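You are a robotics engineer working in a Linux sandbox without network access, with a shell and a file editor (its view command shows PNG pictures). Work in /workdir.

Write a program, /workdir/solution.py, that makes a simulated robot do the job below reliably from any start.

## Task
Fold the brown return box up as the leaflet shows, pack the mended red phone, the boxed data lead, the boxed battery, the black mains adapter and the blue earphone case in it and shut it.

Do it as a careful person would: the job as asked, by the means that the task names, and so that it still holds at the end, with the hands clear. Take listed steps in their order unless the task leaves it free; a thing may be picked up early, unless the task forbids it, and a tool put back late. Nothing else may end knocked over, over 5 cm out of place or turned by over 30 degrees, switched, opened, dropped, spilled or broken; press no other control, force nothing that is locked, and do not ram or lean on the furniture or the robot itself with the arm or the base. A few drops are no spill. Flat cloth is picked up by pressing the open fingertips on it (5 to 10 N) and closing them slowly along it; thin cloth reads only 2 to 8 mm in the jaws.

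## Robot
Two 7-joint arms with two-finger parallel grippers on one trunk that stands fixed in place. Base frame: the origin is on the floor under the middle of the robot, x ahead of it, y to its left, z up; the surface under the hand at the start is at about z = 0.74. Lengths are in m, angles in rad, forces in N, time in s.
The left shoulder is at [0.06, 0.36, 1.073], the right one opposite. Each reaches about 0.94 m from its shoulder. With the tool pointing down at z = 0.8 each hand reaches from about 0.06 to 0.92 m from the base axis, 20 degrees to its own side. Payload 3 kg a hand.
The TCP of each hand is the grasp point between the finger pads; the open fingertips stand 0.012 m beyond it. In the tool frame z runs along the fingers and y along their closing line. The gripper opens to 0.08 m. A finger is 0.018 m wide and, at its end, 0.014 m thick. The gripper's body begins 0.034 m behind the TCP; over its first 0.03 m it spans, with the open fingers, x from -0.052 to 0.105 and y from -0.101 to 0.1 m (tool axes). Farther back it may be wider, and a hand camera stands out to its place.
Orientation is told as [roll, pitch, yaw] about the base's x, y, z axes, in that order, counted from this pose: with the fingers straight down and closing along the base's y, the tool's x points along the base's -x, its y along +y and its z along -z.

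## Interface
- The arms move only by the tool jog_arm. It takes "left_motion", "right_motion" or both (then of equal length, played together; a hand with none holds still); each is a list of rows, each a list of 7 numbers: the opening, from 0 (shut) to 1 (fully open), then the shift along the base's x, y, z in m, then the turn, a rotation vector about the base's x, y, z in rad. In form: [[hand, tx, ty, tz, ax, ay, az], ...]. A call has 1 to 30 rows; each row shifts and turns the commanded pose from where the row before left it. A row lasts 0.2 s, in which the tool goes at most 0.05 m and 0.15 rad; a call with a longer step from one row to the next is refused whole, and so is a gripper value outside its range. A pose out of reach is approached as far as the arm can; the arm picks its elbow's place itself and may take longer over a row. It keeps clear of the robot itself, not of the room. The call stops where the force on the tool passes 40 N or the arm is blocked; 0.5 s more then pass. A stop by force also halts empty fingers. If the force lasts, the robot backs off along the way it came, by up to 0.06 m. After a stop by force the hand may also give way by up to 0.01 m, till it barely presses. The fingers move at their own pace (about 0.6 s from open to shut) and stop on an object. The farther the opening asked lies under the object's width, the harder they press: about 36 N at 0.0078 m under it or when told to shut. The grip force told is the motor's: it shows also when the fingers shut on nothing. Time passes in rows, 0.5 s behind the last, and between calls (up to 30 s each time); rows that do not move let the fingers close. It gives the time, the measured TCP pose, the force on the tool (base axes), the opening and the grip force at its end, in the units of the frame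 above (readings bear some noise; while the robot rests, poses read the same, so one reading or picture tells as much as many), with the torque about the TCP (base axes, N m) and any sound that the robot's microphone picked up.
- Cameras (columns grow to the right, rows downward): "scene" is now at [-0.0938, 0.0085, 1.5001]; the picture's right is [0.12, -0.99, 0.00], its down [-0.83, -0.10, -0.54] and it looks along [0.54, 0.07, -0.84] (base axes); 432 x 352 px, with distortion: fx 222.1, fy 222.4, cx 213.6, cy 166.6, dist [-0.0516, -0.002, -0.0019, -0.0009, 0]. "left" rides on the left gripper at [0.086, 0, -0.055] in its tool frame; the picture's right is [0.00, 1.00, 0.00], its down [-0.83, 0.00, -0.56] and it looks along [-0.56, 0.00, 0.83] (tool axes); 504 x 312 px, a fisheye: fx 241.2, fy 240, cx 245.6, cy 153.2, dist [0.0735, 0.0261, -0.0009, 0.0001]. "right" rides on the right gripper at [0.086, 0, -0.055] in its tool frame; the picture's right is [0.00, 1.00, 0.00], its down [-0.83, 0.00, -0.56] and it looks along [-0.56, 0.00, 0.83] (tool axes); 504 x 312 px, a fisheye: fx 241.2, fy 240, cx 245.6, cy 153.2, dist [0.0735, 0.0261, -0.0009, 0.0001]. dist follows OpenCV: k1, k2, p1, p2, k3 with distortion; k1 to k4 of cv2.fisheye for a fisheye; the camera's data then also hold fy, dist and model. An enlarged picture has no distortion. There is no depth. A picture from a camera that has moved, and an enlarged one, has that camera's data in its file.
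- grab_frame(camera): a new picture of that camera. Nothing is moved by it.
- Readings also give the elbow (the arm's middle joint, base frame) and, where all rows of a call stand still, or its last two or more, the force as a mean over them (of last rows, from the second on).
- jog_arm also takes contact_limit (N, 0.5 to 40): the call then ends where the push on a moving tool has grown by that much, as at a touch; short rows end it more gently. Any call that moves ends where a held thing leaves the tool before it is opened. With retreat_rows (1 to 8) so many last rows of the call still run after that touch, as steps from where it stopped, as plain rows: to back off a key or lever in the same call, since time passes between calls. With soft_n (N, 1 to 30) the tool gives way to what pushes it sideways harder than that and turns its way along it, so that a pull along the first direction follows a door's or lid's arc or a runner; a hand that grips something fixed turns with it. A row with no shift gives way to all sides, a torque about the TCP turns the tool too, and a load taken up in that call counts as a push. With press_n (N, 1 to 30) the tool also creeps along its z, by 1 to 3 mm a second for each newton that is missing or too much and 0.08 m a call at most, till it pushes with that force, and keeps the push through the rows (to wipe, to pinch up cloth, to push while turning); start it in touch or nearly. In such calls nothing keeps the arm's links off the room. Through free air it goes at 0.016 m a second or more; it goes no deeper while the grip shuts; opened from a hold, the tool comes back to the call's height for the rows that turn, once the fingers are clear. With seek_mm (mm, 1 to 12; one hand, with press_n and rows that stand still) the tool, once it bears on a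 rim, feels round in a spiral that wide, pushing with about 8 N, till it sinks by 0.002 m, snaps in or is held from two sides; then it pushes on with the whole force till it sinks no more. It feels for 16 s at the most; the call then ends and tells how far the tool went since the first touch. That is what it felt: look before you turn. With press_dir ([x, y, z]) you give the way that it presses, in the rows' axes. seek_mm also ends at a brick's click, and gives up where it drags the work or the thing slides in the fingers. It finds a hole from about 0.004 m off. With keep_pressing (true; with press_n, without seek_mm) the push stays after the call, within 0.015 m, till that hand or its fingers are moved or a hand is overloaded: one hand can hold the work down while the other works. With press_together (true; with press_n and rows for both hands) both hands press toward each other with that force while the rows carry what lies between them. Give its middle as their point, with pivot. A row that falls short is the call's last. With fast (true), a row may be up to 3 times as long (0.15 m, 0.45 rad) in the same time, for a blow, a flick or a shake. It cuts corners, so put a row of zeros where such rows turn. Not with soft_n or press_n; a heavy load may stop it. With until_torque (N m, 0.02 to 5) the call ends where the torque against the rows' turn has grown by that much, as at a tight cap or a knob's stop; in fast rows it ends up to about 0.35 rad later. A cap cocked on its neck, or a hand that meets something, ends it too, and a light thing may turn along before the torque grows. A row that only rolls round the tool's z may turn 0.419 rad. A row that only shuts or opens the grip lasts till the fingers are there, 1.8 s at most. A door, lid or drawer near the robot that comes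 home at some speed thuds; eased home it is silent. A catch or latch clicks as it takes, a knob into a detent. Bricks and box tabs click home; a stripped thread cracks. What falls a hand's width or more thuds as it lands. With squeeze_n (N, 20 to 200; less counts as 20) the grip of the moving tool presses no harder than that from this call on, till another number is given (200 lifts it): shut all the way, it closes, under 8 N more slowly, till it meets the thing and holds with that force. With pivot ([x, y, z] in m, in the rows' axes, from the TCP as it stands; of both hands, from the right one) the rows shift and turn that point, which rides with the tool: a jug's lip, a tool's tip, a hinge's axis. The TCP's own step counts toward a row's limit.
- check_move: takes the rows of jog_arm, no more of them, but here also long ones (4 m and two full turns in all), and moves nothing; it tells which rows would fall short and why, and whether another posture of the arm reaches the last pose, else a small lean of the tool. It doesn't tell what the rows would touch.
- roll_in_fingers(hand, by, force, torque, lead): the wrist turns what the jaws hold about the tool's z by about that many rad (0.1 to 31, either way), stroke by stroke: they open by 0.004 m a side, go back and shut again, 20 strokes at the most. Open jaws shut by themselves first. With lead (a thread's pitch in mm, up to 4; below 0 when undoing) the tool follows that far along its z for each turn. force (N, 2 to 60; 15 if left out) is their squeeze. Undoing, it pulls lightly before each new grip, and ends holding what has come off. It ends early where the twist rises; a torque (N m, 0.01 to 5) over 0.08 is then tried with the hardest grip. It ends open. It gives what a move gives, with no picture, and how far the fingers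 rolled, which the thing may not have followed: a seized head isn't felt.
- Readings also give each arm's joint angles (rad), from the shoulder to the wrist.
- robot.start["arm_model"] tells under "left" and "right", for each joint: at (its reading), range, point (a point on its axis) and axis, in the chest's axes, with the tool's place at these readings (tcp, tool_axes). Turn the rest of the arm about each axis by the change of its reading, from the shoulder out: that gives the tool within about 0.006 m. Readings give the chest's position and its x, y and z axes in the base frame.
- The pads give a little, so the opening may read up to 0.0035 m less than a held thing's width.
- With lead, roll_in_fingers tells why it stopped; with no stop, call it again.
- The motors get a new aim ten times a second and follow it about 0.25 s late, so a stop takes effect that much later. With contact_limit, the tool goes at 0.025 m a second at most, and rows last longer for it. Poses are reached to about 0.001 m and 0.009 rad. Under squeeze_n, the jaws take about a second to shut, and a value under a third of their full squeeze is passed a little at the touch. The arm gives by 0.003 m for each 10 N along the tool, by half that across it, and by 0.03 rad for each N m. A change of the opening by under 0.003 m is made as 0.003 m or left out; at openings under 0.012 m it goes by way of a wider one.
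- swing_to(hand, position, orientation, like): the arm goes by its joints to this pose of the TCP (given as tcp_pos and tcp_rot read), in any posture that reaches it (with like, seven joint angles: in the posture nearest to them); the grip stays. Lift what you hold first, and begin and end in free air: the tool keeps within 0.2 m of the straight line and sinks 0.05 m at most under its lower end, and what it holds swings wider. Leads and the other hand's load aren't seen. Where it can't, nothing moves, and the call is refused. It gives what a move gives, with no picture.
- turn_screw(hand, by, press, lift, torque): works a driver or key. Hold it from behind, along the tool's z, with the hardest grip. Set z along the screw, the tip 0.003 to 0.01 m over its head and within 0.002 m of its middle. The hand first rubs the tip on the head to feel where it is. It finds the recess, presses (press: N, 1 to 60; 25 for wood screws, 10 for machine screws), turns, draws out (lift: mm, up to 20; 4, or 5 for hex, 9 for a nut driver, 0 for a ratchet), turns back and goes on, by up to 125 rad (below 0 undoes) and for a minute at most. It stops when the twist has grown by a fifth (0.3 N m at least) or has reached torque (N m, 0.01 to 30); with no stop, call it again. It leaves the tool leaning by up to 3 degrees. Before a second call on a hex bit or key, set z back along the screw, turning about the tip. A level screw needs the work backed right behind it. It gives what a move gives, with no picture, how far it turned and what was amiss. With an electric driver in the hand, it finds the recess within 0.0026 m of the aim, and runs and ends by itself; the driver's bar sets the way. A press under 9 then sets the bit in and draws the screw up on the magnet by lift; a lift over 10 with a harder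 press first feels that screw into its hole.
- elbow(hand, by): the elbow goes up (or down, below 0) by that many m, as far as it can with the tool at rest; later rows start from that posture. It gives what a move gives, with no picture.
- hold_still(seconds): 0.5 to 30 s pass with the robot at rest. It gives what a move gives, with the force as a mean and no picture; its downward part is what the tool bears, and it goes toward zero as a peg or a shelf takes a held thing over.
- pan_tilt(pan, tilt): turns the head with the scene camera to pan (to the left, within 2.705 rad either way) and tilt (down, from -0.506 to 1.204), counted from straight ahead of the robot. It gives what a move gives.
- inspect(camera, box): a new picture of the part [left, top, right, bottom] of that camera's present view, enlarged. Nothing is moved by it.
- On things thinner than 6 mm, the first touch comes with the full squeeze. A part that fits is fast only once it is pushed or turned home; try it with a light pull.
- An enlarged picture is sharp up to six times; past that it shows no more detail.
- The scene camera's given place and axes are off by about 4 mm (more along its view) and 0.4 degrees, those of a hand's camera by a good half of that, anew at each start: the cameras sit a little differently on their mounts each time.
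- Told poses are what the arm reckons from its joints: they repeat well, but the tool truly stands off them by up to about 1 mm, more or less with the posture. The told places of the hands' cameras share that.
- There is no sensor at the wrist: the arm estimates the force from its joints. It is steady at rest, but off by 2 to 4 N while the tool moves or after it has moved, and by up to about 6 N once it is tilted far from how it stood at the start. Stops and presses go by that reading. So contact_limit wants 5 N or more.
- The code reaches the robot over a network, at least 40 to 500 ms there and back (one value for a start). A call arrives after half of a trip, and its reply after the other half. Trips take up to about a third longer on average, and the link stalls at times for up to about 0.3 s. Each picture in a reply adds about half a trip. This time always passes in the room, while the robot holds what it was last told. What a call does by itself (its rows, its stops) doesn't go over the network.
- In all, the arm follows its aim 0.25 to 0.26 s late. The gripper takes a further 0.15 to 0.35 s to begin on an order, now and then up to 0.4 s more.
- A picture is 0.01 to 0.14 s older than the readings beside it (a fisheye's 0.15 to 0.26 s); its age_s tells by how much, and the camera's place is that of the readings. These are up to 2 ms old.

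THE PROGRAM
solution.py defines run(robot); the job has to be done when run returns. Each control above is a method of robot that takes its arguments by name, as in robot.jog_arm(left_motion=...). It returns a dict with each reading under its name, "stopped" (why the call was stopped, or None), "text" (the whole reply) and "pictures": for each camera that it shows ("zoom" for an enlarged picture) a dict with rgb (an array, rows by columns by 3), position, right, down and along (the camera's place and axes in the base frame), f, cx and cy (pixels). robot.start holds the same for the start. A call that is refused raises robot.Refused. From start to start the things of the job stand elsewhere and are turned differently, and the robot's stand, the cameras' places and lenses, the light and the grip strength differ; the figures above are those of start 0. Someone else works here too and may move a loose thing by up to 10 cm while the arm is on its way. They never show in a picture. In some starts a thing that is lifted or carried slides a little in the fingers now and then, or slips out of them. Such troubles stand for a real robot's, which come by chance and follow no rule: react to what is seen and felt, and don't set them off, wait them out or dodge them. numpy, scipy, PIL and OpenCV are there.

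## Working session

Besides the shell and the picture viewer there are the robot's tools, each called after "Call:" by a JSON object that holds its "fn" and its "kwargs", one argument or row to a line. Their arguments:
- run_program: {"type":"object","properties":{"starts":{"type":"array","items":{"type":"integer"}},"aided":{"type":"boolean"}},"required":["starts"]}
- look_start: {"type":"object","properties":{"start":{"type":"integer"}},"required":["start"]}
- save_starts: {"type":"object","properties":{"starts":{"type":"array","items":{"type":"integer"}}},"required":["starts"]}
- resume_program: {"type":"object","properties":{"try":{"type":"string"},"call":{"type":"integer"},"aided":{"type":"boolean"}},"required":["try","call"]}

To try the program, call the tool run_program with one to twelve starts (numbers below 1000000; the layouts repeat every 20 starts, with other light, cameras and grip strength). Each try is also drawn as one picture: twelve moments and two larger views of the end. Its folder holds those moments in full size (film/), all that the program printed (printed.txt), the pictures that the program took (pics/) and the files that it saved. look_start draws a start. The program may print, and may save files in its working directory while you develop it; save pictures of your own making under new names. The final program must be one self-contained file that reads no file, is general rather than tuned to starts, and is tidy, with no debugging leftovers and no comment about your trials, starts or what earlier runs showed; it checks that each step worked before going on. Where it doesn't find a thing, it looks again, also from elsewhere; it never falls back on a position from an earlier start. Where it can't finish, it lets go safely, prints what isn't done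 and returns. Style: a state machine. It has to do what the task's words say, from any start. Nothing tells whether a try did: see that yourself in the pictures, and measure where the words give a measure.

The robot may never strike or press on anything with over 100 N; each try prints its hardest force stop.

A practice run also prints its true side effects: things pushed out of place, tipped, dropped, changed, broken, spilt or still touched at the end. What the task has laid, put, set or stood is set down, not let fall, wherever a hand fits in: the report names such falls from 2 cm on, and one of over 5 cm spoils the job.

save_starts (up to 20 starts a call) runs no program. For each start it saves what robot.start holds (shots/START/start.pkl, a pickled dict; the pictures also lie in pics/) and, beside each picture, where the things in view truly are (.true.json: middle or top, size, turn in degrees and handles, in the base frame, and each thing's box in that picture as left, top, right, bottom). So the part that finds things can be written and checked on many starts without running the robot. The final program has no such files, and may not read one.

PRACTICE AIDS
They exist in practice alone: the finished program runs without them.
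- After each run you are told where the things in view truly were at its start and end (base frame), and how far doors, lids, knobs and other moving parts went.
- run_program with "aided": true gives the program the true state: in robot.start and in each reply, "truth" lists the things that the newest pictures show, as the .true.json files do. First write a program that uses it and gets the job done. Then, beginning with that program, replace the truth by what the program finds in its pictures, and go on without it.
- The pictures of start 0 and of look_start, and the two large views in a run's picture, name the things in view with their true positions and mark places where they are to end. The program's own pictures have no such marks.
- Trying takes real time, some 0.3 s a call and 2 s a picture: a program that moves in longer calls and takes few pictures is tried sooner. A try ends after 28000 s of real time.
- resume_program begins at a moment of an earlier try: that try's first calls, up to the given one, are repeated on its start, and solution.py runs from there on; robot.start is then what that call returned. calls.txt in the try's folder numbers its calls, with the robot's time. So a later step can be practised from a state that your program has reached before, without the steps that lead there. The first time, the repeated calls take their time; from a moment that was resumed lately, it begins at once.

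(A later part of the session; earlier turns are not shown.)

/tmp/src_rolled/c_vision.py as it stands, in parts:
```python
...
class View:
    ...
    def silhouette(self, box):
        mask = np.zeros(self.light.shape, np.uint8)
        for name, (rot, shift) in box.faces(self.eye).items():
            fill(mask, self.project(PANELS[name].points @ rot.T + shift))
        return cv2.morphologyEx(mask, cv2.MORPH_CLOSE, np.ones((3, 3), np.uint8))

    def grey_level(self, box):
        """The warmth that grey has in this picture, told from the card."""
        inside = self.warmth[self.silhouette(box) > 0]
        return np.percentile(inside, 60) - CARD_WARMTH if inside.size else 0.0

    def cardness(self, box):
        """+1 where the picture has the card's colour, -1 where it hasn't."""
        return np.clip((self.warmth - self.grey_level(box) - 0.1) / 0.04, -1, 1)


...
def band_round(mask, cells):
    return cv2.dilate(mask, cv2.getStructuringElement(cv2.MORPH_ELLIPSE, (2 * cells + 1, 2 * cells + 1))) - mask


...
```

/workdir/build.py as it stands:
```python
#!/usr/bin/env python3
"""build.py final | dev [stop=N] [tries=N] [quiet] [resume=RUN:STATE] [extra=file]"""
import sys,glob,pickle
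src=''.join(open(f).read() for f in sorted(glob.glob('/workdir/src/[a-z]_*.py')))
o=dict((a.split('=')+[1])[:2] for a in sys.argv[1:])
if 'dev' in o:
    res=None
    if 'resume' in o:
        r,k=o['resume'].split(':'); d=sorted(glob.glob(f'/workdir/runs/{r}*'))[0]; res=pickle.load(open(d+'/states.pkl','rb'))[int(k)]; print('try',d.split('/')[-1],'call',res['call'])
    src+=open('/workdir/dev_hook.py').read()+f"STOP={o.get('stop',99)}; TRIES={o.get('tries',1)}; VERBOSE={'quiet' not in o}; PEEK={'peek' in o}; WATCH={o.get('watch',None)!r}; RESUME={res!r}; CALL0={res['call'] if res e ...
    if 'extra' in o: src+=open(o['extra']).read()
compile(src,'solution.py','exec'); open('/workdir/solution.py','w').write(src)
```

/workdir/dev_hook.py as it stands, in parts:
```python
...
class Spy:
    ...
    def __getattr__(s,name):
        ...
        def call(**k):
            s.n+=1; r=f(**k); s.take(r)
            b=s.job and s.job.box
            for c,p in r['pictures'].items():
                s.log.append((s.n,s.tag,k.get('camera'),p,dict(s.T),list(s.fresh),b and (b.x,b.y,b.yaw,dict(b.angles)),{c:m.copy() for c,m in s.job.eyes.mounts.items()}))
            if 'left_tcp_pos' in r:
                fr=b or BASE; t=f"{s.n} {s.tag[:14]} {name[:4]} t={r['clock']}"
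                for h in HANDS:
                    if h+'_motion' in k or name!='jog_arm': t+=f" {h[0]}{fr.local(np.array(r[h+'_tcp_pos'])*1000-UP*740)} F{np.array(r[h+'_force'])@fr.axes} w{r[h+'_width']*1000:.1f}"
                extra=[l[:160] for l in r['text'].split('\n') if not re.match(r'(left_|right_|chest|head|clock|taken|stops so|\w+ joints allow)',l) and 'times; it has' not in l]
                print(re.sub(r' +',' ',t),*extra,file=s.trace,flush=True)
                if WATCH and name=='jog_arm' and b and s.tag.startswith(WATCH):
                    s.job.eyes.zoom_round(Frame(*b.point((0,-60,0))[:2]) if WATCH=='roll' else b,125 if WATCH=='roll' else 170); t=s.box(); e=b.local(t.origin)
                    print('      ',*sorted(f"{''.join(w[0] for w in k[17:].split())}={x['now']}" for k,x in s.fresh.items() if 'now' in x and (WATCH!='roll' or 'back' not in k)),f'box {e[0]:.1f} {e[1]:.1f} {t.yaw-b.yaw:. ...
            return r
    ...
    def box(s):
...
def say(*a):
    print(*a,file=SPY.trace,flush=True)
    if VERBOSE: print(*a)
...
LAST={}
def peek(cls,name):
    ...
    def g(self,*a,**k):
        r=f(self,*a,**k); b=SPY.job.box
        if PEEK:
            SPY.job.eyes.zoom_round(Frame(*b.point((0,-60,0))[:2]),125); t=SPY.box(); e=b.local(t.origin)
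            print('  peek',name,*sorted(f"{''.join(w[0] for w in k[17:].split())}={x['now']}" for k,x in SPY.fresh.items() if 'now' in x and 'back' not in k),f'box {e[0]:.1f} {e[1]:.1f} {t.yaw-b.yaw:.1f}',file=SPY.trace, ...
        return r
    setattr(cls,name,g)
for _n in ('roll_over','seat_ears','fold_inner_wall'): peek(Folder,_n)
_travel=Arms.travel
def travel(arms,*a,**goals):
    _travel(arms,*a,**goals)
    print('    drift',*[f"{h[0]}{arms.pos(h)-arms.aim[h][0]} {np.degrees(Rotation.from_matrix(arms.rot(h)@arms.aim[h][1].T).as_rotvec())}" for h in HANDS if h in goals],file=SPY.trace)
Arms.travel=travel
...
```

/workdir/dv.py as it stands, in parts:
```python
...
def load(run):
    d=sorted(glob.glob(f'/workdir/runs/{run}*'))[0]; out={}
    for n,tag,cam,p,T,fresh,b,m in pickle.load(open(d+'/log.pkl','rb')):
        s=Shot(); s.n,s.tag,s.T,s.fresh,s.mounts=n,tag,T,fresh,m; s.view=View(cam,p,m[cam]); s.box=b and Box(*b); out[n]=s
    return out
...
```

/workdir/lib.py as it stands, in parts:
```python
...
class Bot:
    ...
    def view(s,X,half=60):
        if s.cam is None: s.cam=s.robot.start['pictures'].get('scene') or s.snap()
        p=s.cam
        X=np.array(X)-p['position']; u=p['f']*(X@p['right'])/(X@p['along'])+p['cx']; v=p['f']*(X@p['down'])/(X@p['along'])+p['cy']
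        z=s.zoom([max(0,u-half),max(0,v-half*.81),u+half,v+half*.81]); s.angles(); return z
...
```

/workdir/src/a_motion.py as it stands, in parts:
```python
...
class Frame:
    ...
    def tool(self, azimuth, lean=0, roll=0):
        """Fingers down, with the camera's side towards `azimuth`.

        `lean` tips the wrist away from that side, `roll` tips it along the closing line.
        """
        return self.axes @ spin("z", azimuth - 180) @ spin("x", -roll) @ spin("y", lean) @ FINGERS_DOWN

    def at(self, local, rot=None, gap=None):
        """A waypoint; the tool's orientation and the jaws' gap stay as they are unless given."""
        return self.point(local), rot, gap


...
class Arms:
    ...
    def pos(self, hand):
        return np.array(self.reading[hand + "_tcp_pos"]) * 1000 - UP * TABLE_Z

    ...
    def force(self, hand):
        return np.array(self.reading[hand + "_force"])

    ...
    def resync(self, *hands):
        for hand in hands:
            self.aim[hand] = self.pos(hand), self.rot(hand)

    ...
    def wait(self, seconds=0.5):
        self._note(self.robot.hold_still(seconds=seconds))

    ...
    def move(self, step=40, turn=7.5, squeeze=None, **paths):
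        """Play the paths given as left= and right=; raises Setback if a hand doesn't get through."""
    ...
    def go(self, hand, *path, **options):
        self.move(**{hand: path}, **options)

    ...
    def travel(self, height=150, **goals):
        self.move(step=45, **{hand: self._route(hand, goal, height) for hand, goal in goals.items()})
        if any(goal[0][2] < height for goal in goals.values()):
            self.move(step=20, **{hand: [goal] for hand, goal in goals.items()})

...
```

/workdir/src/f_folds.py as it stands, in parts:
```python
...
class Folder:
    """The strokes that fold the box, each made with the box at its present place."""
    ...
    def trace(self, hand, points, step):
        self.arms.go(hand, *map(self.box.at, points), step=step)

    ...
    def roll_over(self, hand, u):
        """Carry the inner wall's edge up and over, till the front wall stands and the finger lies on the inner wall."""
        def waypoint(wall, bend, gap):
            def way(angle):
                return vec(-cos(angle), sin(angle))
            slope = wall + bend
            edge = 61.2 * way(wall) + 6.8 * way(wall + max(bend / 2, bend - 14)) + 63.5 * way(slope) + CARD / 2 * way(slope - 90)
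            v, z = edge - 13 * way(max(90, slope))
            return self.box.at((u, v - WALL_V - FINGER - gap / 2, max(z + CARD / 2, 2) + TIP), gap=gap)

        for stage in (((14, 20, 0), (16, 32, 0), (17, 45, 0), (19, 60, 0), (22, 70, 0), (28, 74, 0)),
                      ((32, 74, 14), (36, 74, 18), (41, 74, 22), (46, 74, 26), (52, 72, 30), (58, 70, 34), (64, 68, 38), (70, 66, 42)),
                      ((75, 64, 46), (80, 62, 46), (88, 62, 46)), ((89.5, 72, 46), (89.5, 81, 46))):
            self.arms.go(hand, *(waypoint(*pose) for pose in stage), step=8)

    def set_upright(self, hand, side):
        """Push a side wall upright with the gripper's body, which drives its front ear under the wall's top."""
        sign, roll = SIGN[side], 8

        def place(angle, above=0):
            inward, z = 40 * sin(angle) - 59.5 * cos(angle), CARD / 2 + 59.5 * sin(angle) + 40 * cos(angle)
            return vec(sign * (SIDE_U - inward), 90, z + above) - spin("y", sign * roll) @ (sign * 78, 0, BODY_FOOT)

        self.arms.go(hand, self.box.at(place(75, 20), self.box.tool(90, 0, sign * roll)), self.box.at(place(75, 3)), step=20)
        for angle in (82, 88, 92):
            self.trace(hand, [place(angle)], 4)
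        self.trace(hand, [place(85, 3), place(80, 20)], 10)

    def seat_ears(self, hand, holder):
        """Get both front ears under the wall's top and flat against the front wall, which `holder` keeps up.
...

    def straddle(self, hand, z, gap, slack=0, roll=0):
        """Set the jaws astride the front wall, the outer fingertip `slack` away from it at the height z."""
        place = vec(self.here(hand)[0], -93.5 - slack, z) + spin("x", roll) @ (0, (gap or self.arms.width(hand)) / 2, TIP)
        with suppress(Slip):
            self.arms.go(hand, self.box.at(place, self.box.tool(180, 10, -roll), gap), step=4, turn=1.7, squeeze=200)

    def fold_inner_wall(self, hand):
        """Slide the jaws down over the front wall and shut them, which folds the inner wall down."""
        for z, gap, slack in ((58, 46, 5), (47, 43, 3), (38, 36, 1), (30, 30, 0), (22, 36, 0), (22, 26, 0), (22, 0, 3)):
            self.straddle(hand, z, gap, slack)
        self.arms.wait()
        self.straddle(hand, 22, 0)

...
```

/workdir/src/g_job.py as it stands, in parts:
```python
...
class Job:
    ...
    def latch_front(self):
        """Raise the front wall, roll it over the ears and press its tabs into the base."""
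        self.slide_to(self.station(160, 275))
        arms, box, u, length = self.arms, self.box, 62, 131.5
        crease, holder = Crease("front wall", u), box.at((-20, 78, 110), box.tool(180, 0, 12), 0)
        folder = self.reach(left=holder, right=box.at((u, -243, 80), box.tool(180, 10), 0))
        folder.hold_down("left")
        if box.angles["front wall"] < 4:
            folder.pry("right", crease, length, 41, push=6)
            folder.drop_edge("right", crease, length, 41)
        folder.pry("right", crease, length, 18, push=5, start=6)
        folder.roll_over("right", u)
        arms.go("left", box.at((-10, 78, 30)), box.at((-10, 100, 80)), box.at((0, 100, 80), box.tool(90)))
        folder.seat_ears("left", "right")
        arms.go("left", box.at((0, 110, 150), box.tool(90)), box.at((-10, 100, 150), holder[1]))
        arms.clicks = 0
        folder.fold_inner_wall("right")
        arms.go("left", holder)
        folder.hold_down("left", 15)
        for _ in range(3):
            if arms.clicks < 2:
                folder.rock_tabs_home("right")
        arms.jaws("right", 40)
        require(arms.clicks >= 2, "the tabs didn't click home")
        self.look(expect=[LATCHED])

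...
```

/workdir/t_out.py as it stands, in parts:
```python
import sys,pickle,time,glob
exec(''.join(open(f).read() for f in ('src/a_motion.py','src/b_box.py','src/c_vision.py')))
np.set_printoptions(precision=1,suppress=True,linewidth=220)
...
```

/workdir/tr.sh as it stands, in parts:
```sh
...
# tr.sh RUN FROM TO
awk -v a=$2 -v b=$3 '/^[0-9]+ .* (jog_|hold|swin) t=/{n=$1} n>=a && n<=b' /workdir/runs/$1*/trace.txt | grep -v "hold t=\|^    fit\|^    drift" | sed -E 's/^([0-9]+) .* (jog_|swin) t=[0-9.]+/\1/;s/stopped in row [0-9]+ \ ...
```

```bash
cd /workdir; ls runs | tail -32 | tr '\n' ' '; echo; grep -v "hold t=\|^    fit" runs/081*/trace.txt | sed -E 's/^([0-9]+) .* (jog_|swin) t=[0-9.]+/\1/' | cut -c1-140 | head -90
```

```text
065_start0 066_start0 067_start0 068_start12 068_start18 068_start7 068_start9 069_start12 069_start18 069_start7 069_start9 070_start9 071_start9 072_start9 073_start9 074_start9 075_start9 076_start9 077_start7 077_start9 078_start9 079_start9 080_start9 081_start9 082_start1 082_start2 082_start3 082_start4 082_start5 082_start6 082_start7 082_start9 
7 roll the front wall over @211
212 r[ 62.4 -81. 106. ] F[-1.2 -0.6 2.8] w46.1
       fw=89.2 iw=10.0 ls=74.7 rfe=102.8 rs=74.5 wt=50.9 box -0.3 1.4 0.5
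216 r[ 62.4 -68.9 91.6] F[-2.2 -0.1 10.3] w46.1
       fw=94.7 iw=18.1 ls=77.8 rfe=116.1 rs=77.7 wt=52.3 box -0.3 1.4 0.5
218 l[ -2.1 100.3 80.2] F[2.5 1.2 0.1] w0.0
       fw=94.3 iw=19.5 ls=78.6 rfe=117.2 rs=78.5 wt=54.1 box -0.3 1.4 0.5
220 l[-7.8 89.6 48.3] F[ 1.2 -0.7 1.1] w0.0
       fw=94.2 iw=19.6 ls=78.8 rfe=117.4 rs=78.7 wt=54.6 box -0.3 1.4 0.5
222 l[ 0.1 90.2 42.5] F[0. 0. 4.6] w0.0
       fw=94.0 iw=19.6 ls=79.8 rfe=117.4 rs=78.8 wt=55.3 box -0.3 1.4 0.5
224 l[ 4.6 89.4 39.6] F[-2.8 1.2 7.4] w0.0
       fw=92.8 iw=19.7 ls=83.8 rfe=116.1 rs=78.9 wt=57.0 box -0.3 1.4 0.5
226 l[ 8.7 89.8 38.2] F[-4.9 1.1 10.2] w0.0
       fw=91.8 iw=19.8 ls=86.0 rfe=115.1 rs=79.0 wt=58.2 box -0.3 1.4 -0.2
228 l[-1.7 90.4 62.7] F[0. 1. 0.] w0.0
       fw=92.6 iw=19.6 ls=83.2 rfe=117.0 rs=79.7 wt=58.8 box -0.3 1.4 -0.2
230 r[ 62.7 -72.5 88.3] F[-1. 3.7 4.7] w46.6
       fw=90.7 iw=19.6 ls=81.8 rfe=114.1 rs=79.2 wt=59.8 box -0.3 1.4 -0.2
232 l[ 4.5 89.7 48.4] F[-0.9 1.6 1.2] w0.0
       fw=90.4 iw=19.6 ls=81.9 rfe=113.9 rs=79.2 wt=60.2 box -0.3 1.4 -0.2
234 l[-3.5 90.4 43. ] F[1.5 1.4 3.1] w0.0
       fw=90.3 iw=19.6 ls=82.0 rfe=107.1 rs=81.5 wt=60.7 box -0.3 1.4 -0.2
236 l[-10. 89.9 39.7] F[1.4 0.7 4.5] w0.0
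       fw=90.1 iw=19.6 ls=82.1 rfe=90.8 rs=87.6 wt=61.2 box -0.3 1.4 -0.2
238 l[-14.1 89.9 37.3] F[-0.5 1.2 6.5] w0.0
       fw=90.0 iw=19.6 ls=82.2 rfe=89.6 rs=91.9 wt=61.5 box -0.3 1.4 -0.2
240 l[-1.3 90. 63.4] F[2. 2.5 0.1] w0.0
       fw=89.9 iw=19.6 ls=82.3 rfe=89.6 rs=87.9 wt=62.0 box -0.3 1.4 -0.2
242 l[-7.9 90.3 48.5] F[ 2.4 2.8 -0.5] w0.0
       fw=89.8 iw=18.9 ls=82.4 rfe=89.7 rs=87.9 wt=62.8 box -0.3 1.4 -0.2
244 l[ 0.8 89.9 41.9] F[ 2.1 -0. 0.9] w0.0
       fw=89.7 iw=18.7 ls=82.5 rfe=89.6 rs=88.0 wt=63.1 box -0.3 1.4 -0.2
246 l[ 6.9 90. 39. ] F[2. 1. 4.6] w0.0
       fw=89.7 iw=18.7 ls=87.2 rfe=89.6 rs=88.0 wt=63.5 box -0.3 1.4 -0.2
248 l[11.7 90.1 36.9] F[1.5 0.6 6.7] w0.0
       fw=89.6 iw=18.5 ls=91.9 rfe=89.6 rs=88.0 wt=63.8 box -0.3 1.4 -0.2
250 l[-1.7 89.9 62.9] F[-0.1 1.7 0.4] w0.0
       fw=89.2 iw=18.4 ls=87.7 rfe=89.5 rs=87.7 wt=64.8 box -0.3 1.4 -0.2
252 l[-11.7 99.9 150.1] F[ 2.3 0.9 -1.1] w0.0
       fw=89.0 iw=17.0 lfe=90.2 rfe=90.2 rs=87.3 wt=66.1 box -0.3 1.4 0.5
254 r[ 62.7 -72.9 71.8] F[-3.5 0.8 5.2] w46.3
       fw=89.0 iw=18.9 lfe=90.7 rfe=90.7 rs=88.4 wt=82.8 box -0.3 1.4 0.5
256 r[ 62.6 -73.1 60.8] F[-2.3 0.9 5.7] w43.3
       fw=89.6 iw=20.7 lfe=91.4 rfe=91.4 rs=90.1 wt=96.3 box -0.3 1.4 -0.2
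258 r[ 63.2 -75.1 52.5] F[-0.9 1.8 6.5] w36.5
       fw=89.9 iw=33.1 lfe=91.3 rfe=91.3 rs=90.2 wt=97.8 box -0.3 0.4 -0.2
260 r[ 63.7 -77.4 45.4] F[-2.5 1.4 8.3] w30.4
       fw=90.2 iw=47.3 lfe=91.0 rfe=91.0 rs=90.2 wt=97.9 box 0.7 0.4 0.5
262 r[ 63.3 -74.8 34.6] F[-1.4 2.7 5.2] w36.5
       fw=90.3 iw=49.2 lfe=90.5 rfe=90.6 rs=90.2 wt=97.7 box 0.7 0.4 0.5
264 r[ 62.6 -79.8 34. ] F[-0.3 4. 2. ] w26.5
       fw=90.3 iw=59.8 lfe=89.8 rfe=89.8 rs=90.1 wt=97.6 box -0.3 0.4 0.5
266 r[ 62.7 -83. 34. ] F[-3.5 1.5 3. ] w21.6
       fw=89.1 iw=71.8 lfe=89.6 rfe=89.6 rs=89.3 wt=91.3 box -0.3 0.4 -0.2
269 r[ 62.8 -83.1 34. ] F[-3.1 1.3 3. ] w21.3
       fw=89.3 iw=73.6 lfe=89.6 rfe=89.6 rs=89.2 wt=89.9 box -0.3 0.4 -0.2
271 l[-22.4 77.7 110.6] F[1.8 0.5 0.6] w0.0
       fw=89.4 iw=75.2 ls=89.1 rfe=89.8 rs=89.1 wt=88.7 box -0.3 0.4 -0.2
273 l[-22.1 77.8 22.7] F[ 1.9 1.7 -0.2] w0.0
       fw=89.5 iw=77.4 ls=89.0 rfe=89.9 rs=89.0 wt=87.0 box -0.3 0.4 -0.2
275 l[-21.9 77.5 16.7] F[-1.5 0.5 10.5] w0.0
       fw=90.1 iw=83.4 ls=88.8 rfe=90.7 rs=88.8 wt=82.3 box -0.3 0.4 -0.2
277 l[-21.9 77.5 16.7] F[ 0.6 0.7 10.5] w0.0
       fw=90.1 iw=84.0 ls=88.8 rfe=90.7 rs=88.8 wt=81.9 box -0.3 0.4 -0.2
279 l[-22. 77.5 16.4] F[-0.1 0.5 13.2] w0.0
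       fw=90.2 iw=84.6 ls=88.8 rfe=90.7 rs=88.8 wt=81.4 box -0.3 0.4 -0.2
281 r[ 63.2 -85.9 34.4] F[ 1.4 -0.7 3.1] w15.4
       fw=89.2 iw=94.3 ls=88.4 rfe=89.5 rs=88.4 wt=76.2 box -0.3 0.4 -0.2
283 r[ 63.1 -87.2 34.6] F[1.5 2.5 1.8] w13.2
       fw=89.5 iw=102.0 ls=88.3 rfe=89.6 rs=88.3 wt=71.8 box -0.3 0.4 -0.2
285 r[ 63. -88.7 34.5] F[3.5 4.5 0.8] w11.3
       fw=89.9 iw=110.0 ls=88.3 rfe=89.6 rs=88.3 wt=70.0 box -0.3 0.4 -0.2
287 r[ 62.9 -88.5 34. ] F[-1.1 -0.1 1.8] w9.4 heard: click, click
       fw=89.9 iw=100.2 ls=88.7 rfe=89.7 rs=88.7 wt=80.1 box -0.3 0.4 -0.2
289 r[ 63.1 -88.2 34.4] F[-3.1 -3.1 3.6] w9.5
       fw=90.4 iw=99.5 ls=88.9 rfe=90.0 rs=88.9 wt=80.9 box -0.3 0.4 -0.2
291 r[ 63.3 -87.5 34.6] F[-1.9 -5. 4.4] w10.5
       fw=90.4 iw=98.2 ls=88.9 rfe=90.0 rs=88.9 wt=82.2 box -0.3 0.4 -0.2
293 r[ 63.1 -87.3 34.4] F[-0.8 2.1 0. ] w40.0
       fw=89.6 iw=97.5 ls=88.9 rfe=89.6 rs=88.9 wt=81.8 box 0.7 0.4 0.5
```

```bash
cd /workdir; for s in 12 18 7; do echo == $s; grep -n "^7 roll\|^8 crease" runs/069_start$s/trace.txt; done; python3 - <<'E'
import re,glob
for s in (12,18,7):
    L=open(f'/workdir/runs/069_start{s}/trace.txt').read().split('\n')
    L=[l for l in L if re.match(r'\d+ roll the front jog',l) and ' r[' in l and ' l[' not in l]
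    print('==',s)
    for l in L[-22:]: print(re.sub(r' roll the front jog_ t=[0-9.]+','',l)[:110])
E
```

```text
== 12
203:7 roll the front wall over @185
283:8 crease the far wing @263
== 18
199:7 roll the front wall over @181
275:8 crease the far wing @255
== 7
226:7 roll the front wall over @204
303:8 crease the far wing @279
== 12
221 r[ 61.4 -230.7 19.4] F[ 1.7 -4.9 0.8] w0.0
222 r[ 61.4 -230. 23.6] F[ 2.3 -4.7 0.4] w0.0
223 r[ 61.5 -228.8 29.7] F[ 2.4 -6. 1.1] w0.0
224 r[ 61.4 -225.7 39.8] F[ 1.6 -6.4 1.2] w0.0
225 r[ 61.3 -150.5 100.5] F[ 0.5 -4. 1.8] w0.0
226 r[ 61.3 -108.4 113.6] F[ 0.3 -1.6 1.7] w41.6
227 r[ 61.4 -82. 107.2] F[ 1.7 -1. 4.1] w45.6
228 r[ 61.4 -70.4 92.9] F[ 0.3 2.4 10. ] w46.0
241 r[ 61.7 -70.1 75.1] F[-3.6 -0.3 8.8] w45.6
242 r[ 62.2 -71.7 62.1] F[-1.4 1. 6.1] w42.6
243 r[ 62.7 -75.5 53.3] F[-0.9 1.3 6.1] w35.9
244 r[ 63.2 -78.6 45.8] F[1.8 3. 6.7] w30.2
245 r[ 63.5 -75.9 36.9] F[1.7 0.8 4.6] w36.5
246 r[ 61.9 -81.1 35.2] F[0.5 1.1 2.5] w26.2
247 r[ 62.5 -84.8 35.3] F[-1. -1.4 5.3] w20.6
254 r[ 62.6 -88.2 36. ] F[ 0.4 -2.8 4.6] w13.2
255 r[ 62.5 -89.6 35.9] F[ 3. -2.4 5.6] w10.7
256 r[ 62.5 -90. 35.7] F[3.9 3.3 2.5] w10.9
257 r[ 62.4 -90. 35.1] F[-0.4 -1.9 4.7] w9.5
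258 r[ 62.3 -89.7 35.3] F[ 1.8 -1.4 3.1] w9.7 heard: click, click
259 r[ 62.4 -89.5 34.7] F[-2. -4.4 4.4] w10.5
260 r[ 62.1 -89.6 34.8] F[-0.7 -0.5 1. ] w40.3
== 18
213 r[ 61.6 -230.7 24.8] F[ 0.1 -6.6 -1.6] w0.0
214 r[ 61.8 -229.6 31.5] F[-0.7 -3.4 1.6] w0.0
215 r[ 61.9 -226.5 41.3] F[ 0.3 -8.1 0.9] w0.0
216 r[ 61.5 -149.2 102.4] F[ 2.6 -2.5 -0.1] w0.0
217 r[ 61. -106.6 116.1] F[ 2. -1.3 -1. ] w41.7
218 r[ 60.9 -80.8 109.4] F[ 3.5 -1.2 0.8] w45.4
219 r[ 60.6 -69. 94.2] F[1.5 2.5 7.4] w45.9
232 r[ 61. -69.3 75.5] F[ 0.1 -1.1 3.1] w45.4
233 r[ 60.9 -70.5 63.6] F[-0.7 1.6 4.6] w42.6
234 r[ 61.5 -73.4 56.3] F[1.1 0.6 7.1] w35.7
235 r[ 61.6 -76.1 48.5] F[2.8 2. 1. ] w30.8 stopped in row 3 (right hand): the held thing left the tool; the c
236 r[ 62. -75.8 35. ] F[0.4 2.2 1.7] w36.1
237 r[ 61.8 -80.9 33.6] F[ 0.5 1.6 -3.5] w24.9
238 r[ 62.3 -84. 34.3] F[-1. 0.1 2.4] w22.0
245 r[ 62.6 -85.5 33.8] F[3.2 0.6 1.7] w17.4
246 r[ 62.2 -87.5 34.3] F[ 4.7 -1.6 -1.4] w14.6
247 r[ 62.3 -88.5 34.5] F[ 4.3 3.2 -0.6] w13.3
248 r[ 62.1 -89.8 34.5] F[ 1.8 2.9 -1.1] w12.2
249 r[ 62. -89.4 33.8] F[ 2.5 -2.9 -0.5] w9.3 heard: click, click
250 r[ 62.1 -88.7 35.1] F[-1.7 -4.5 3.2] w9.5
251 r[ 62.4 -88.3 35.2] F[ 0.3 -8.8 4.6] w10.4
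252 r[ 62.4 -88.3 35.3] F[0.7 1.1 0.4] w40.0
== 7
237 r[ 62.1 -230.9 20. ] F[ 1. -7. -0.5] w0.0
238 r[ 62.1 -230.1 25.6] F[ 1.5 -5.7 0. ] w0.0
239 r[ 62.3 -229. 31.6] F[ 1.1 -5.4 -0.4] w0.0
240 r[ 62.2 -225.7 40.8] F[ 2.3 -7.1 0. ] w0.0
241 r[ 62. -149.8 100.9] F[ 0.2 -3.7 1.9] w0.0
242 r[ 62. -106.7 114.8] F[ 0.8 -3.3 1.8] w42.2
243 r[ 61.7 -80.9 107.9] F[-0.7 -2.6 2.1] w46.0
244 r[ 61.6 -69.9 93. ] F[ 0.4 -1.9 9.1] w46.2
257 r[ 62.4 -70. 73.8] F[-0.7 -2.3 4. ] w46.1
258 r[ 62.3 -71. 62.9] F[ 0.1 -1.5 4.4] w43.1
259 r[ 62.7 -73.7 55. ] F[-0.1 -0.1 7.5] w36.2
260 r[ 62.3 -77.9 46. ] F[-1.2 -1.4 5.1] w28.5
261 r[ 62.6 -74.6 37. ] F[1. 0.6 2.9] w35.7
262 r[ 62. -79.2 35.8] F[0.6 1.7 2. ] w26.2
263 r[ 62.8 -83. 36.4] F[-0.2 -2.4 4.3] w19.8
270 r[ 62.6 -87.4 36.4] F[ 3.8 -0.5 2.2] w10.8
271 r[ 62.5 -88.2 36.5] F[5.4 5.2 1.1] w9.8
272 r[ 61.9 -89.2 36.3] F[3.3 6.3 0.3] w10.7
273 r[ 61.9 -89.1 35.8] F[-0.1 -1.8 2.2] w9.3
274 r[ 62.1 -88.7 36. ] F[-2. -5.1 2.8] w9.4
275 r[ 62.7 -88. 37. ] F[-2.3 -7.2 5.3] w10.1 heard: click, click
276 r[ 62.8 -88.2 37.5] F[ 0.4 -0.1 -1.2] w39.6
```

```bash
cd /workdir; cp -r src src_082; python3 - <<'E'
p='src/a_motion.py'; s=open(p).read()
s=s.replace("""        if any(goal[0][2] < height for goal in goals.values()):
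            self.move(step=20, **{hand: [goal] for hand, goal in goals.items()})""","""        self.resync(*goals)      # the robot shifts its own aim whenever it lets go of something
        if any(np.linalg.norm(self.pos(hand) - goal[0]) > 2 for hand, goal in goals.items()):
            self.move(step=20, **{hand: [goal] for hand, goal in goals.items()})""")
open(p,'w').write(s)
p='src/f_folds.py'; s=open(p).read()
a=s.index("    def set_upright"); b=s.index("    def straddle")
s=s[:a]+'''    def hold_sides(self, hand):
        """Press on both back ears with the gripper's body: the side walls stand and the front ears sink."""
        self.arms.go(hand, self.box.at((0, 90, 45), self.box.tool(90)), step=20)
        for z in (34, 30, 27, 24):
            self.trace(hand, [(0, 90, z)], 3)

'''+s[b:]
s=s.replace("((89.5, 72, 46), (89.5, 81, 46))","((90, 72, 46), (90, 81, 46))")
open(p,'w').write(s)
p='src/g_job.py'; s=open(p).read()
s=s.replace("""        folder.seat_ears("left", "right")
        arms.go("left", box.at((0, 110, 150), box.tool(90)), box.at((-10, 100, 150), holder[1]))
        arms.clicks = 0
        folder.fold_inner_wall("right")
""","""        folder.hold_sides("left")
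        arms.clicks = 0
        folder.fold_inner_wall("right")
        arms.go("left", box.at((0, 100, 80)), box.at((0, 110, 150)), box.at((-10, 100, 150), holder[1]))
""")
open(p,'w').write(s)
p='dev_hook.py'; s=open(p).read()
s=s.replace("'seat_ears'","'hold_sides'")
s=s.replace("if WATCH and name=='jog_arm' and b and s.tag.startswith(WATCH):","if WATCH and name=='jog_arm' and b and s.tag.startswith(WATCH) and LAST.get('armed',WATCH!='roll'):")
s=s.replace("r=f(self,*a,**k); b=SPY.job.box\n","r=f(self,*a,**k); b=SPY.job.box; LAST['armed']=True\n")
s=s.replace("""    _travel(arms,*a,**goals)
    print('    drift'""","""    _travel(arms,*a,**goals)
    if 0: print('    drift'""")
open(p,'w').write(s)
E
cat > w.sh <<'E'
#!/bin/bash
# w.sh RUN [from-pattern] : watch log
grep -v "hold t=\|^    fit\|^    drift" /workdir/runs/$1*/trace.txt | sed -n "/${2:-peek roll}/,\$p" | sed -E 's/^([0-9]+) .* (jog_|swin) t=[0-9.]+/\1/;s/stopped in row [0-9]+ \((left|right) hand\): //;s/the held thing left the tool.*measured one/SLIP/;s/\(the readings.*//;s/\[ /[/g;s/ \]/]/g' | awk '/^       /{sub(/^ +/," | "); printf "%s",$0; next} {printf "\n%s",$0}' | cut -c1-170; echo
E
chmod +x w.sh; ./build.py dev stop=8 peek watch=roll resume=082_start1:7
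```

```text
try 082_start1 call 186
```

Call:
{"fn": "resume_program", "kwargs": {
  "try": "082_start1",
  "call": 186,
  "aided": true
}}

```text
start 1: the program ran to its end; ended at 417 s after 64 calls; force stops 0; side effects: return box inner is still touched; return box right back ear is still touched; return box left back ear is still touched; picture: runs/083_start1/film.png
truly, at the start (base frame, m): brown return box middle [0.523, 0.237, 0.741], turned 20.0 degrees; mended red phone middle [0.376, -0.093, 0.752], turned -90.0 degrees; brown return box inside top [0.522, 0.239, 0.743], turned 20.0 degrees; boxed data lead middle [0.451, -0.075, 0.752], turned -90.0 degrees; boxed battery middle [0.525, -0.113, 0.752], turned -90.0 degrees; black mains adapter middle [0.596, -0.069, 0.754], turned -90.0 degrees; blue earphone case middle [0.646, -0.131, 0.753], turned -90.0 degrees; brown return box front wall middle [0.565, 0.122, 0.741], turned to -0.0 degrees (shut 90.0, open 0.0); brown return box wall top middle [0.577, 0.091, 0.741], turned to -0.0 degrees (shut 90.0, open 0.0); brown return box right side middle [0.656, 0.286, 0.741], turned to 0.0 degrees (shut 90.0, open 0.0); brown return box back wall middle [0.481, 0.352, 0.741], turned to -0.0 degrees (shut 90.0, open 0.0); brown return box left side middle [0.389, 0.188, 0.741], turned to 0.0 degrees (shut 90.0, open 0.0); brown return box inner wall middle [0.588, 0.059, 0.741], turned to -0.0 degrees (shut 90.0, open 0.0); brown return box right front ear middle [0.697, 0.176, 0.741], turned to -0.0 degrees (shut 90.0, open 0.0); brown return box left front ear middle [0.43, 0.078, 0.741], turned to -0.0 degrees (shut 90.0, open 0.0); brown return box right back ear middle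 [0.616, 0.397, 0.741], turned to 0.0 degrees (shut 90.0, open 0.0)
truly, at the end (base frame, m): brown return box middle [0.514, 0.249, 0.741], turned 1.0 degrees; mended red phone middle [0.376, -0.093, 0.752], turned -90.0 degrees; brown return box inside top [0.514, 0.251, 0.743], turned 1.0 degrees; boxed data lead middle [0.451, -0.075, 0.752], turned -90.0 degrees; boxed battery middle [0.525, -0.113, 0.752], turned -90.0 degrees; black mains adapter middle [0.596, -0.069, 0.754], turned -90.0 degrees; blue earphone case middle [0.646, -0.131, 0.753], turned -90.0 degrees; brown return box back wall middle [0.512, 0.371, 0.741], turned to 0.0 degrees (shut 90.0, open 0.0); brown return box right front ear middle [0.605, 0.175, 0.776], turned to 117.4 degrees (shut 90.0, open 0.0); brown return box wall top middle [0.515, 0.164, 0.805], turned to 40.9 degrees (shut 90.0, open 0.0); brown return box inner wall middle [0.514, 0.196, 0.806], turned to 47.3 degrees (shut 90.0, open 0.0); brown return box front wall middle [0.515, 0.159, 0.772], turned to 93.7 degrees (shut 90.0, open 0.0); brown return box right back ear middle [0.6, 0.336, 0.776], turned to 94.5 degrees (shut 90.0, open 0.0); brown return box left back ear middle [0.425, 0.333, 0.776], turned to 96.0 degrees (shut 90.0, open 0.0); brown return box right side middle [0.63, 0.25, 0.772], turned to 80.8 degrees (shut 90.0, open 0.0); brown return box left side middle [0.397, 0.247, 0.772], turned to 81.0 degrees (shut 90.0, open 0.0)
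truly, parts that move: brown return box front wall turns from 90 (shut) to 0 (open) degrees: -0 at the start, -0 to 94.6 on the way, 93.7 at the end; brown return box wall top turns from 90 (shut) to 0 (open) degrees: -0 at the start, -1.3 to 57.2 on the way, 40.9 at the end; brown return box right side turns from 90 (shut) to 0 (open) degrees: 0 at the start, 0 to 144.8 on the way, 80.8 at the end; brown return box back wall turns from 90 (shut) to 0 (open) degrees: -0 at the start, -0.8 to 0.7 on the way, 0 at the end; brown return box left side turns from 90 (shut) to 0 (open) degrees: 0 at the start, 0 to 145.3 on the way, 81 at the end; brown return box inner wall turns from 90 (shut) to 0 (open) degrees: -0 at the start, -0.9 to 47.3 on the way, 47.3 at the end; brown return box right front ear turns from 90 (shut) to 0 (open) degrees: -0 at the start, -21.3 to 172 on the way, 117.4 at the end; brown return box left front ear turns from 90 (shut) to 0 (open) degrees: -0 at the start, -22.4 to 172 on the way, 92.4 at the end
  look@190 (512,248,0.4) err 0.2 0.2 0.1 q=0.96
7 roll the front wall over @190
!! 7 roll the front wall over @249: a hand fell short of its aim
   q [0.035, 0.396, 0.01, 2.513, -0.003, 0.23, -1.511] [0.583, 1.037, 0.307, 1.133, -0.143, 1.094, 0.805]
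   {'rfe': 117.3, 'wt': 40.9, 'iw': 47.1, 'fw': 93.7, 'rbe': 94.5, 'lbe': 96.0, 'rs': 80.7, 'ls': 81.0}
end state 7/18 calls 250 clock 416.3 real 101
```

```bash
cd /workdir; ./w.sh 083
```

```text
  peek roll_over fw=94.6 iw=16.1 ls=77.6 rfe=115.3 rs=77.8 wt=53.0 box 0.8 0.8 0.2
233 l[0.1 99.9 80.] F[0.2 1.2 -0.3] w0.7 | fw=94.2 iw=16.6 ls=78.3 rfe=116.3 rs=78.4 wt=55.3 box 1.8 0.8 0.8
235 l[-0.3 89.9 44.8] F[0.9 1.2 1.7] w0.7 | fw=94.2 iw=16.6 ls=78.5 rfe=116.5 rs=78.6 wt=55.7 box 1.8 0.8 0.8
237 l[-0.5 90.1 33.5] F[0.4 1. 0.7] w0.7 | fw=94.1 iw=16.6 ls=78.6 rfe=116.6 rs=78.7 wt=56.1 box 1.8 0.8 0.8
239 l[0.3 89.7 32.8] F[-0.9 0.6 6.8] w0.7 | fw=93.9 iw=16.6 ls=79.1 rfe=116.5 rs=78.7 wt=56.5 box 1.8 0.8 0.8
241 l[0.9 89.6 32.7] F[-0.9 0.9 13.3] w0.7 | fw=93.6 iw=16.6 ls=79.6 rfe=116.2 rs=78.7 wt=56.8 box 1.8 0.8 0.8
243 l[2.3 89.8 32.4] F[-1.3 -0.3 19.9] w0.7 | fw=93.2 iw=16.6 ls=80.7 rfe=115.7 rs=78.6 wt=57.2 box 1.8 0.8 0.8
  peek hold_sides fw=93.2 iw=16.6 ls=80.8 rfe=115.7 rs=78.6 wt=57.2 box 1.8 0.8 0.8
246 r[63.4 -70.1 83.3] F[-1.4 5.8 18.] w46.9 | fw=93.8 iw=32.9 ls=80.5 rfe=117.1 rs=79.5 wt=48.5 box 1.8 0.8 0.8
248 r[63.4 -69.2 79.4] F[-8. 2.7 32.2] w43.4 | fw=93.8 iw=46.6 ls=80.8 rfe=117.3 rs=80.5 wt=40.9 box 1.8 0.8 0.8
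!! 7 roll the front wall over @249: a hand fell short of its aim
```

```bash
cd /workdir; for r in 075 076 077 078; do for d in runs/$r*; do echo $d; head -c 900 $d/printed.txt; echo; done; done; ls runs/077_start9
```

```text
runs/075_start9
7 roll the front wall over @211
end state 8/18 calls 249 clock 469.2 real 66

runs/076_start9
7 roll the front wall over @211
end state 8/18 calls 302 clock 509.5 real 190

runs/077_start7
!! 3 turn in the far back ear @91: stopped in row 4 (left hand): the force on the tool passed its limit at 46 N (the readings are from after the stop); the commanded pose is now the mea
   q [-0.047, 0.548, 0.131, 2.072, -0.119, 0.557, -1.381] [0.492, 0.717, 0.175, 1.974, -0.855, 0.342, -1.756]
   {'wt': 1.3, 'rbe': -32.5, 'rfe': -32.3, 'rs': 81.4, 'lfe': -31.7}
end state 3/18 calls 92 clock 163.2 real 245

runs/077_start9
!! 2 raise the far side @92: the box isn't to be found
   q [-0.321, -0.34, -0.183, 2.595, -0.072, 0.885, -1.236] [-0.206, -0.379, 0.002, 2.639, 0.0, 0.88, -0.988]
   {'rbe': -34.2}
end state 2/18 calls 93 clock 160.5 real 231

runs/078_start9
7 roll the front wall over @211
end state 8/18 calls 248 clock 511.2 real 84

calls.txt
film
film.png
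log.pkl
pics
printed.txt
solution.py
states.pkl
trace.txt
```

```bash
cd /workdir; cat > x1.py <<'E'
_trace=Folder.trace
def trace(self,hand,points,step):
    _trace(self,hand,points,step)
    if step==5 and len(points)==1 and 'side' in SPY.tag:
        if 'near' in SPY.tag:
            for _ in range(2): self.arms.wait(30); say('held',self.arms.force(hand),self.arms.pos(hand))
Folder.trace=trace
E
./build.py dev stop=3 resume=082_start1:1 extra=x1.py
```

```text
try 082_start1 call 22
```

Call:
{"fn": "resume_program", "kwargs": {
  "try": "082_start1",
  "call": 22,
  "aided": true
}}

```text
start 1: the program ran to its end; ended at 181 s after 47 calls; force stops 0; side effects: none; picture: runs/084_start1/film.png
truly, at the start (base frame, m): brown return box middle [0.523, 0.237, 0.741], turned 20.0 degrees; mended red phone middle [0.376, -0.093, 0.752], turned -90.0 degrees; brown return box inside top [0.522, 0.239, 0.743], turned 20.0 degrees; boxed data lead middle [0.451, -0.075, 0.752], turned -90.0 degrees; boxed battery middle [0.525, -0.113, 0.752], turned -90.0 degrees; black mains adapter middle [0.596, -0.069, 0.754], turned -90.0 degrees; blue earphone case middle [0.646, -0.131, 0.753], turned -90.0 degrees; brown return box front wall middle [0.565, 0.122, 0.741], turned to -0.0 degrees (shut 90.0, open 0.0); brown return box wall top middle [0.577, 0.091, 0.741], turned to -0.0 degrees (shut 90.0, open 0.0); brown return box right side middle [0.656, 0.286, 0.741], turned to 0.0 degrees (shut 90.0, open 0.0); brown return box back wall middle [0.481, 0.352, 0.741], turned to -0.0 degrees (shut 90.0, open 0.0); brown return box left side middle [0.389, 0.188, 0.741], turned to 0.0 degrees (shut 90.0, open 0.0); brown return box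 inner wall middle [0.588, 0.059, 0.741], turned to -0.0 degrees (shut 90.0, open 0.0); brown return box right front ear middle [0.697, 0.176, 0.741], turned to -0.0 degrees (shut 90.0, open 0.0); brown return box left front ear middle [0.43, 0.078, 0.741], turned to -0.0 degrees (shut 90.0, open 0.0); brown return box right back ear middle [0.616, 0.397, 0.741], turned to 0.0 degrees (shut 90.0, open 0.0)
truly, at the end (base frame, m): brown return box middle [0.451, 0.213, 0.742], turned 0.0 degrees; mended red phone middle [0.376, -0.093, 0.752], turned -90.0 degrees; brown return box inside top [0.451, 0.215, 0.743], turned 0.0 degrees; boxed data lead middle [0.451, -0.075, 0.752], turned -90.0 degrees; boxed battery middle [0.525, -0.113, 0.752], turned -90.0 degrees; black mains adapter middle [0.596, -0.069, 0.754], turned -90.0 degrees; blue earphone case middle [0.646, -0.131, 0.753], turned -90.0 degrees; brown return box right side middle [0.593, 0.213, 0.742], turned to 0.1 degrees (shut 90.0, open 0.0); brown return box left front ear middle [0.33, 0.097, 0.772], turned to -17.4 degrees (shut 90.0, open 0.0); brown return box left side middle [0.339, 0.213, 0.772], turned to 88.7 degrees (shut 90.0, open 0.0); brown return box front wall middle [0.451, 0.091, 0.742], turned to 0.0 degrees (shut 90.0, open 0.0); brown return box wall top middle [0.451, 0.057, 0.742], turned to 0.0 degrees (shut 90.0, open 0.0); brown return box right back ear middle [0.593, 0.331, 0.742], turned to 0.1 degrees (shut 90.0, open 0.0); brown return box inner wall middle [0.451, 0.024, 0.742], turned to 0.0 degrees (shut 90.0, open 0.0); brown return box right front ear middle [0.593, 0.095, 0.742], turned to 0.0 degrees (shut 90.0, open 0.0); box leaflet middle [0.826, 0.136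, 0.873], turned -91.0 degrees
truly, parts that move: brown return box front wall turns from 90 (shut) to 0 (open) degrees: -0 at the start, -0 to -0 on the way, 0 at the end; brown return box wall top turns from 90 (shut) to 0 (open) degrees: -0 at the start, -0 to -0 on the way, 0 at the end; brown return box right side turns from 90 (shut) to 0 (open) degrees: 0 at the start, 0 to 0.1 on the way, 0.1 at the end; brown return box back wall turns from 90 (shut) to 0 (open) degrees: -0 at the start, -0 to -0 on the way, -0 at the end; brown return box left side turns from 90 (shut) to 0 (open) degrees: 0 at the start, 0 to 148.4 on the way, 88.7 at the end; brown return box inner wall turns from 90 (shut) to 0 (open) degrees: -0 at the start, -0 to -0 on the way, 0 at the end; brown return box right front ear turns from 90 (shut) to 0 (open) degrees: -0 at the start, -0 to -0 on the way, 0 at the end; brown return box left front ear turns from 90 (shut) to 0 (open) degrees: -0 at the start, -34.4 to -0 on the way, -17.4 at the end
  look@26 (523,237,20.1) err 0.4 0.2 0.0 q=0.92
1 raise the near side @26
held [-1.6 -2.1  7.8] [469.8 144.6  39. ]
held [-1.5 -2.   7.7] [469.8 144.5  39. ]
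  look@55 (525,238,20.4) err 0.4 -0.4 0.1 q=0.92
2 raise the far side @55
  look@65 (451,213,-0.1) err 0.4 0.2 0.1 q=0.91
!! 2 raise the far side @68: the box has been moved
   q [0.215, 0.487, -0.002, 2.04, -0.003, 0.613, -1.354] [0.325, 0.602, 0.665, 1.993, -0.548, 0.73, -1.817]
   {'lfe': -17.4, 'ls': 88.7}
end state 2/18 calls 69 clock 180.8 real 168
```

```bash
cd /workdir; cat dv.py | head -40; ./py <<'E'
L=load('084')
print([(x[0],x[2]) for x in L])
E
```

```text
import glob,pickle,sys,time
exec(''.join(open(f).read() for f in sorted(glob.glob('/workdir/src/[a-g]_*.py'))))
from vis import montage
np.set_printoptions(precision=1,suppress=True,linewidth=200)
TN={'red phone':'mended red phone','data lead':'boxed data lead','battery':'boxed battery','mains adapter':'black mains adapter','earphone case':'blue earphone case'}
def tname(n): return 'brown return box '+n.replace('near','left').replace('far','right').replace('wing','lid wing').replace('flap','lid flap')
class Shot: pass
def load(run):
    d=sorted(glob.glob(f'/workdir/runs/{run}*'))[0]; out={}
    for n,tag,cam,p,T,fresh,b,m in pickle.load(open(d+'/log.pkl','rb')):
        s=Shot(); s.n,s.tag,s.T,s.fresh,s.mounts=n,tag,T,fresh,m; s.view=View(cam,p,m[cam]); s.box=b and Box(*b); out[n]=s
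    return out
def draw(view,box,scale=2):
    im=cv2.resize(view.picture['rgb'],None,fx=scale,fy=scale,interpolation=cv2.INTER_CUBIC)
    for name,(rot,shift) in box.placements().items():
        for x,y in view.project(PANELS[name].points@rot.T+shift): cv2.circle(im,(int((x+.5)*scale),int((y+.5)*scale)),1,(0,255,255),-1)
    return imTraceback (most recent call last):
  File "/workdir/_t.py", line 3, in <module>
    print([(x[0],x[2]) for x in L])
            ~^^^
TypeError: 'int' object is not subscriptable
```

```bash
cd /workdir; ./py <<'E'
L=load('084')
print([(n,s.view.camera) for n,s in L.items()])
a,b=L[65],L[68]; box=b.box
before,after=a.view,b.view
was_card = cv2.dilate(before.cardness(box), np.ones((5, 5), np.uint8)) > -0.5
is_card = after.warmth - before.grey_level(box) > 0.13
fresh = cv2.erode((is_card & ~was_card).astype(np.uint8), np.ones((2, 2), np.uint8))
f=(fresh & band_round(before.silhouette(box), 10)); print(f.sum(), before.rgb.shape)
im=after.picture['rgb'].copy(); im[f>0]=(255,0,255)
cv2.imwrite('v/m.png',np.hstack([before.picture['rgb'],im])[...,::-1])
E
```

```text
[(25, 'scene'), (26, 'scene'), (29, 'scene'), (55, 'scene'), (58, 'scene'), (65, 'scene'), (68, 'scene'), (69, 'scene')]
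144 (349, 432, 3)
```

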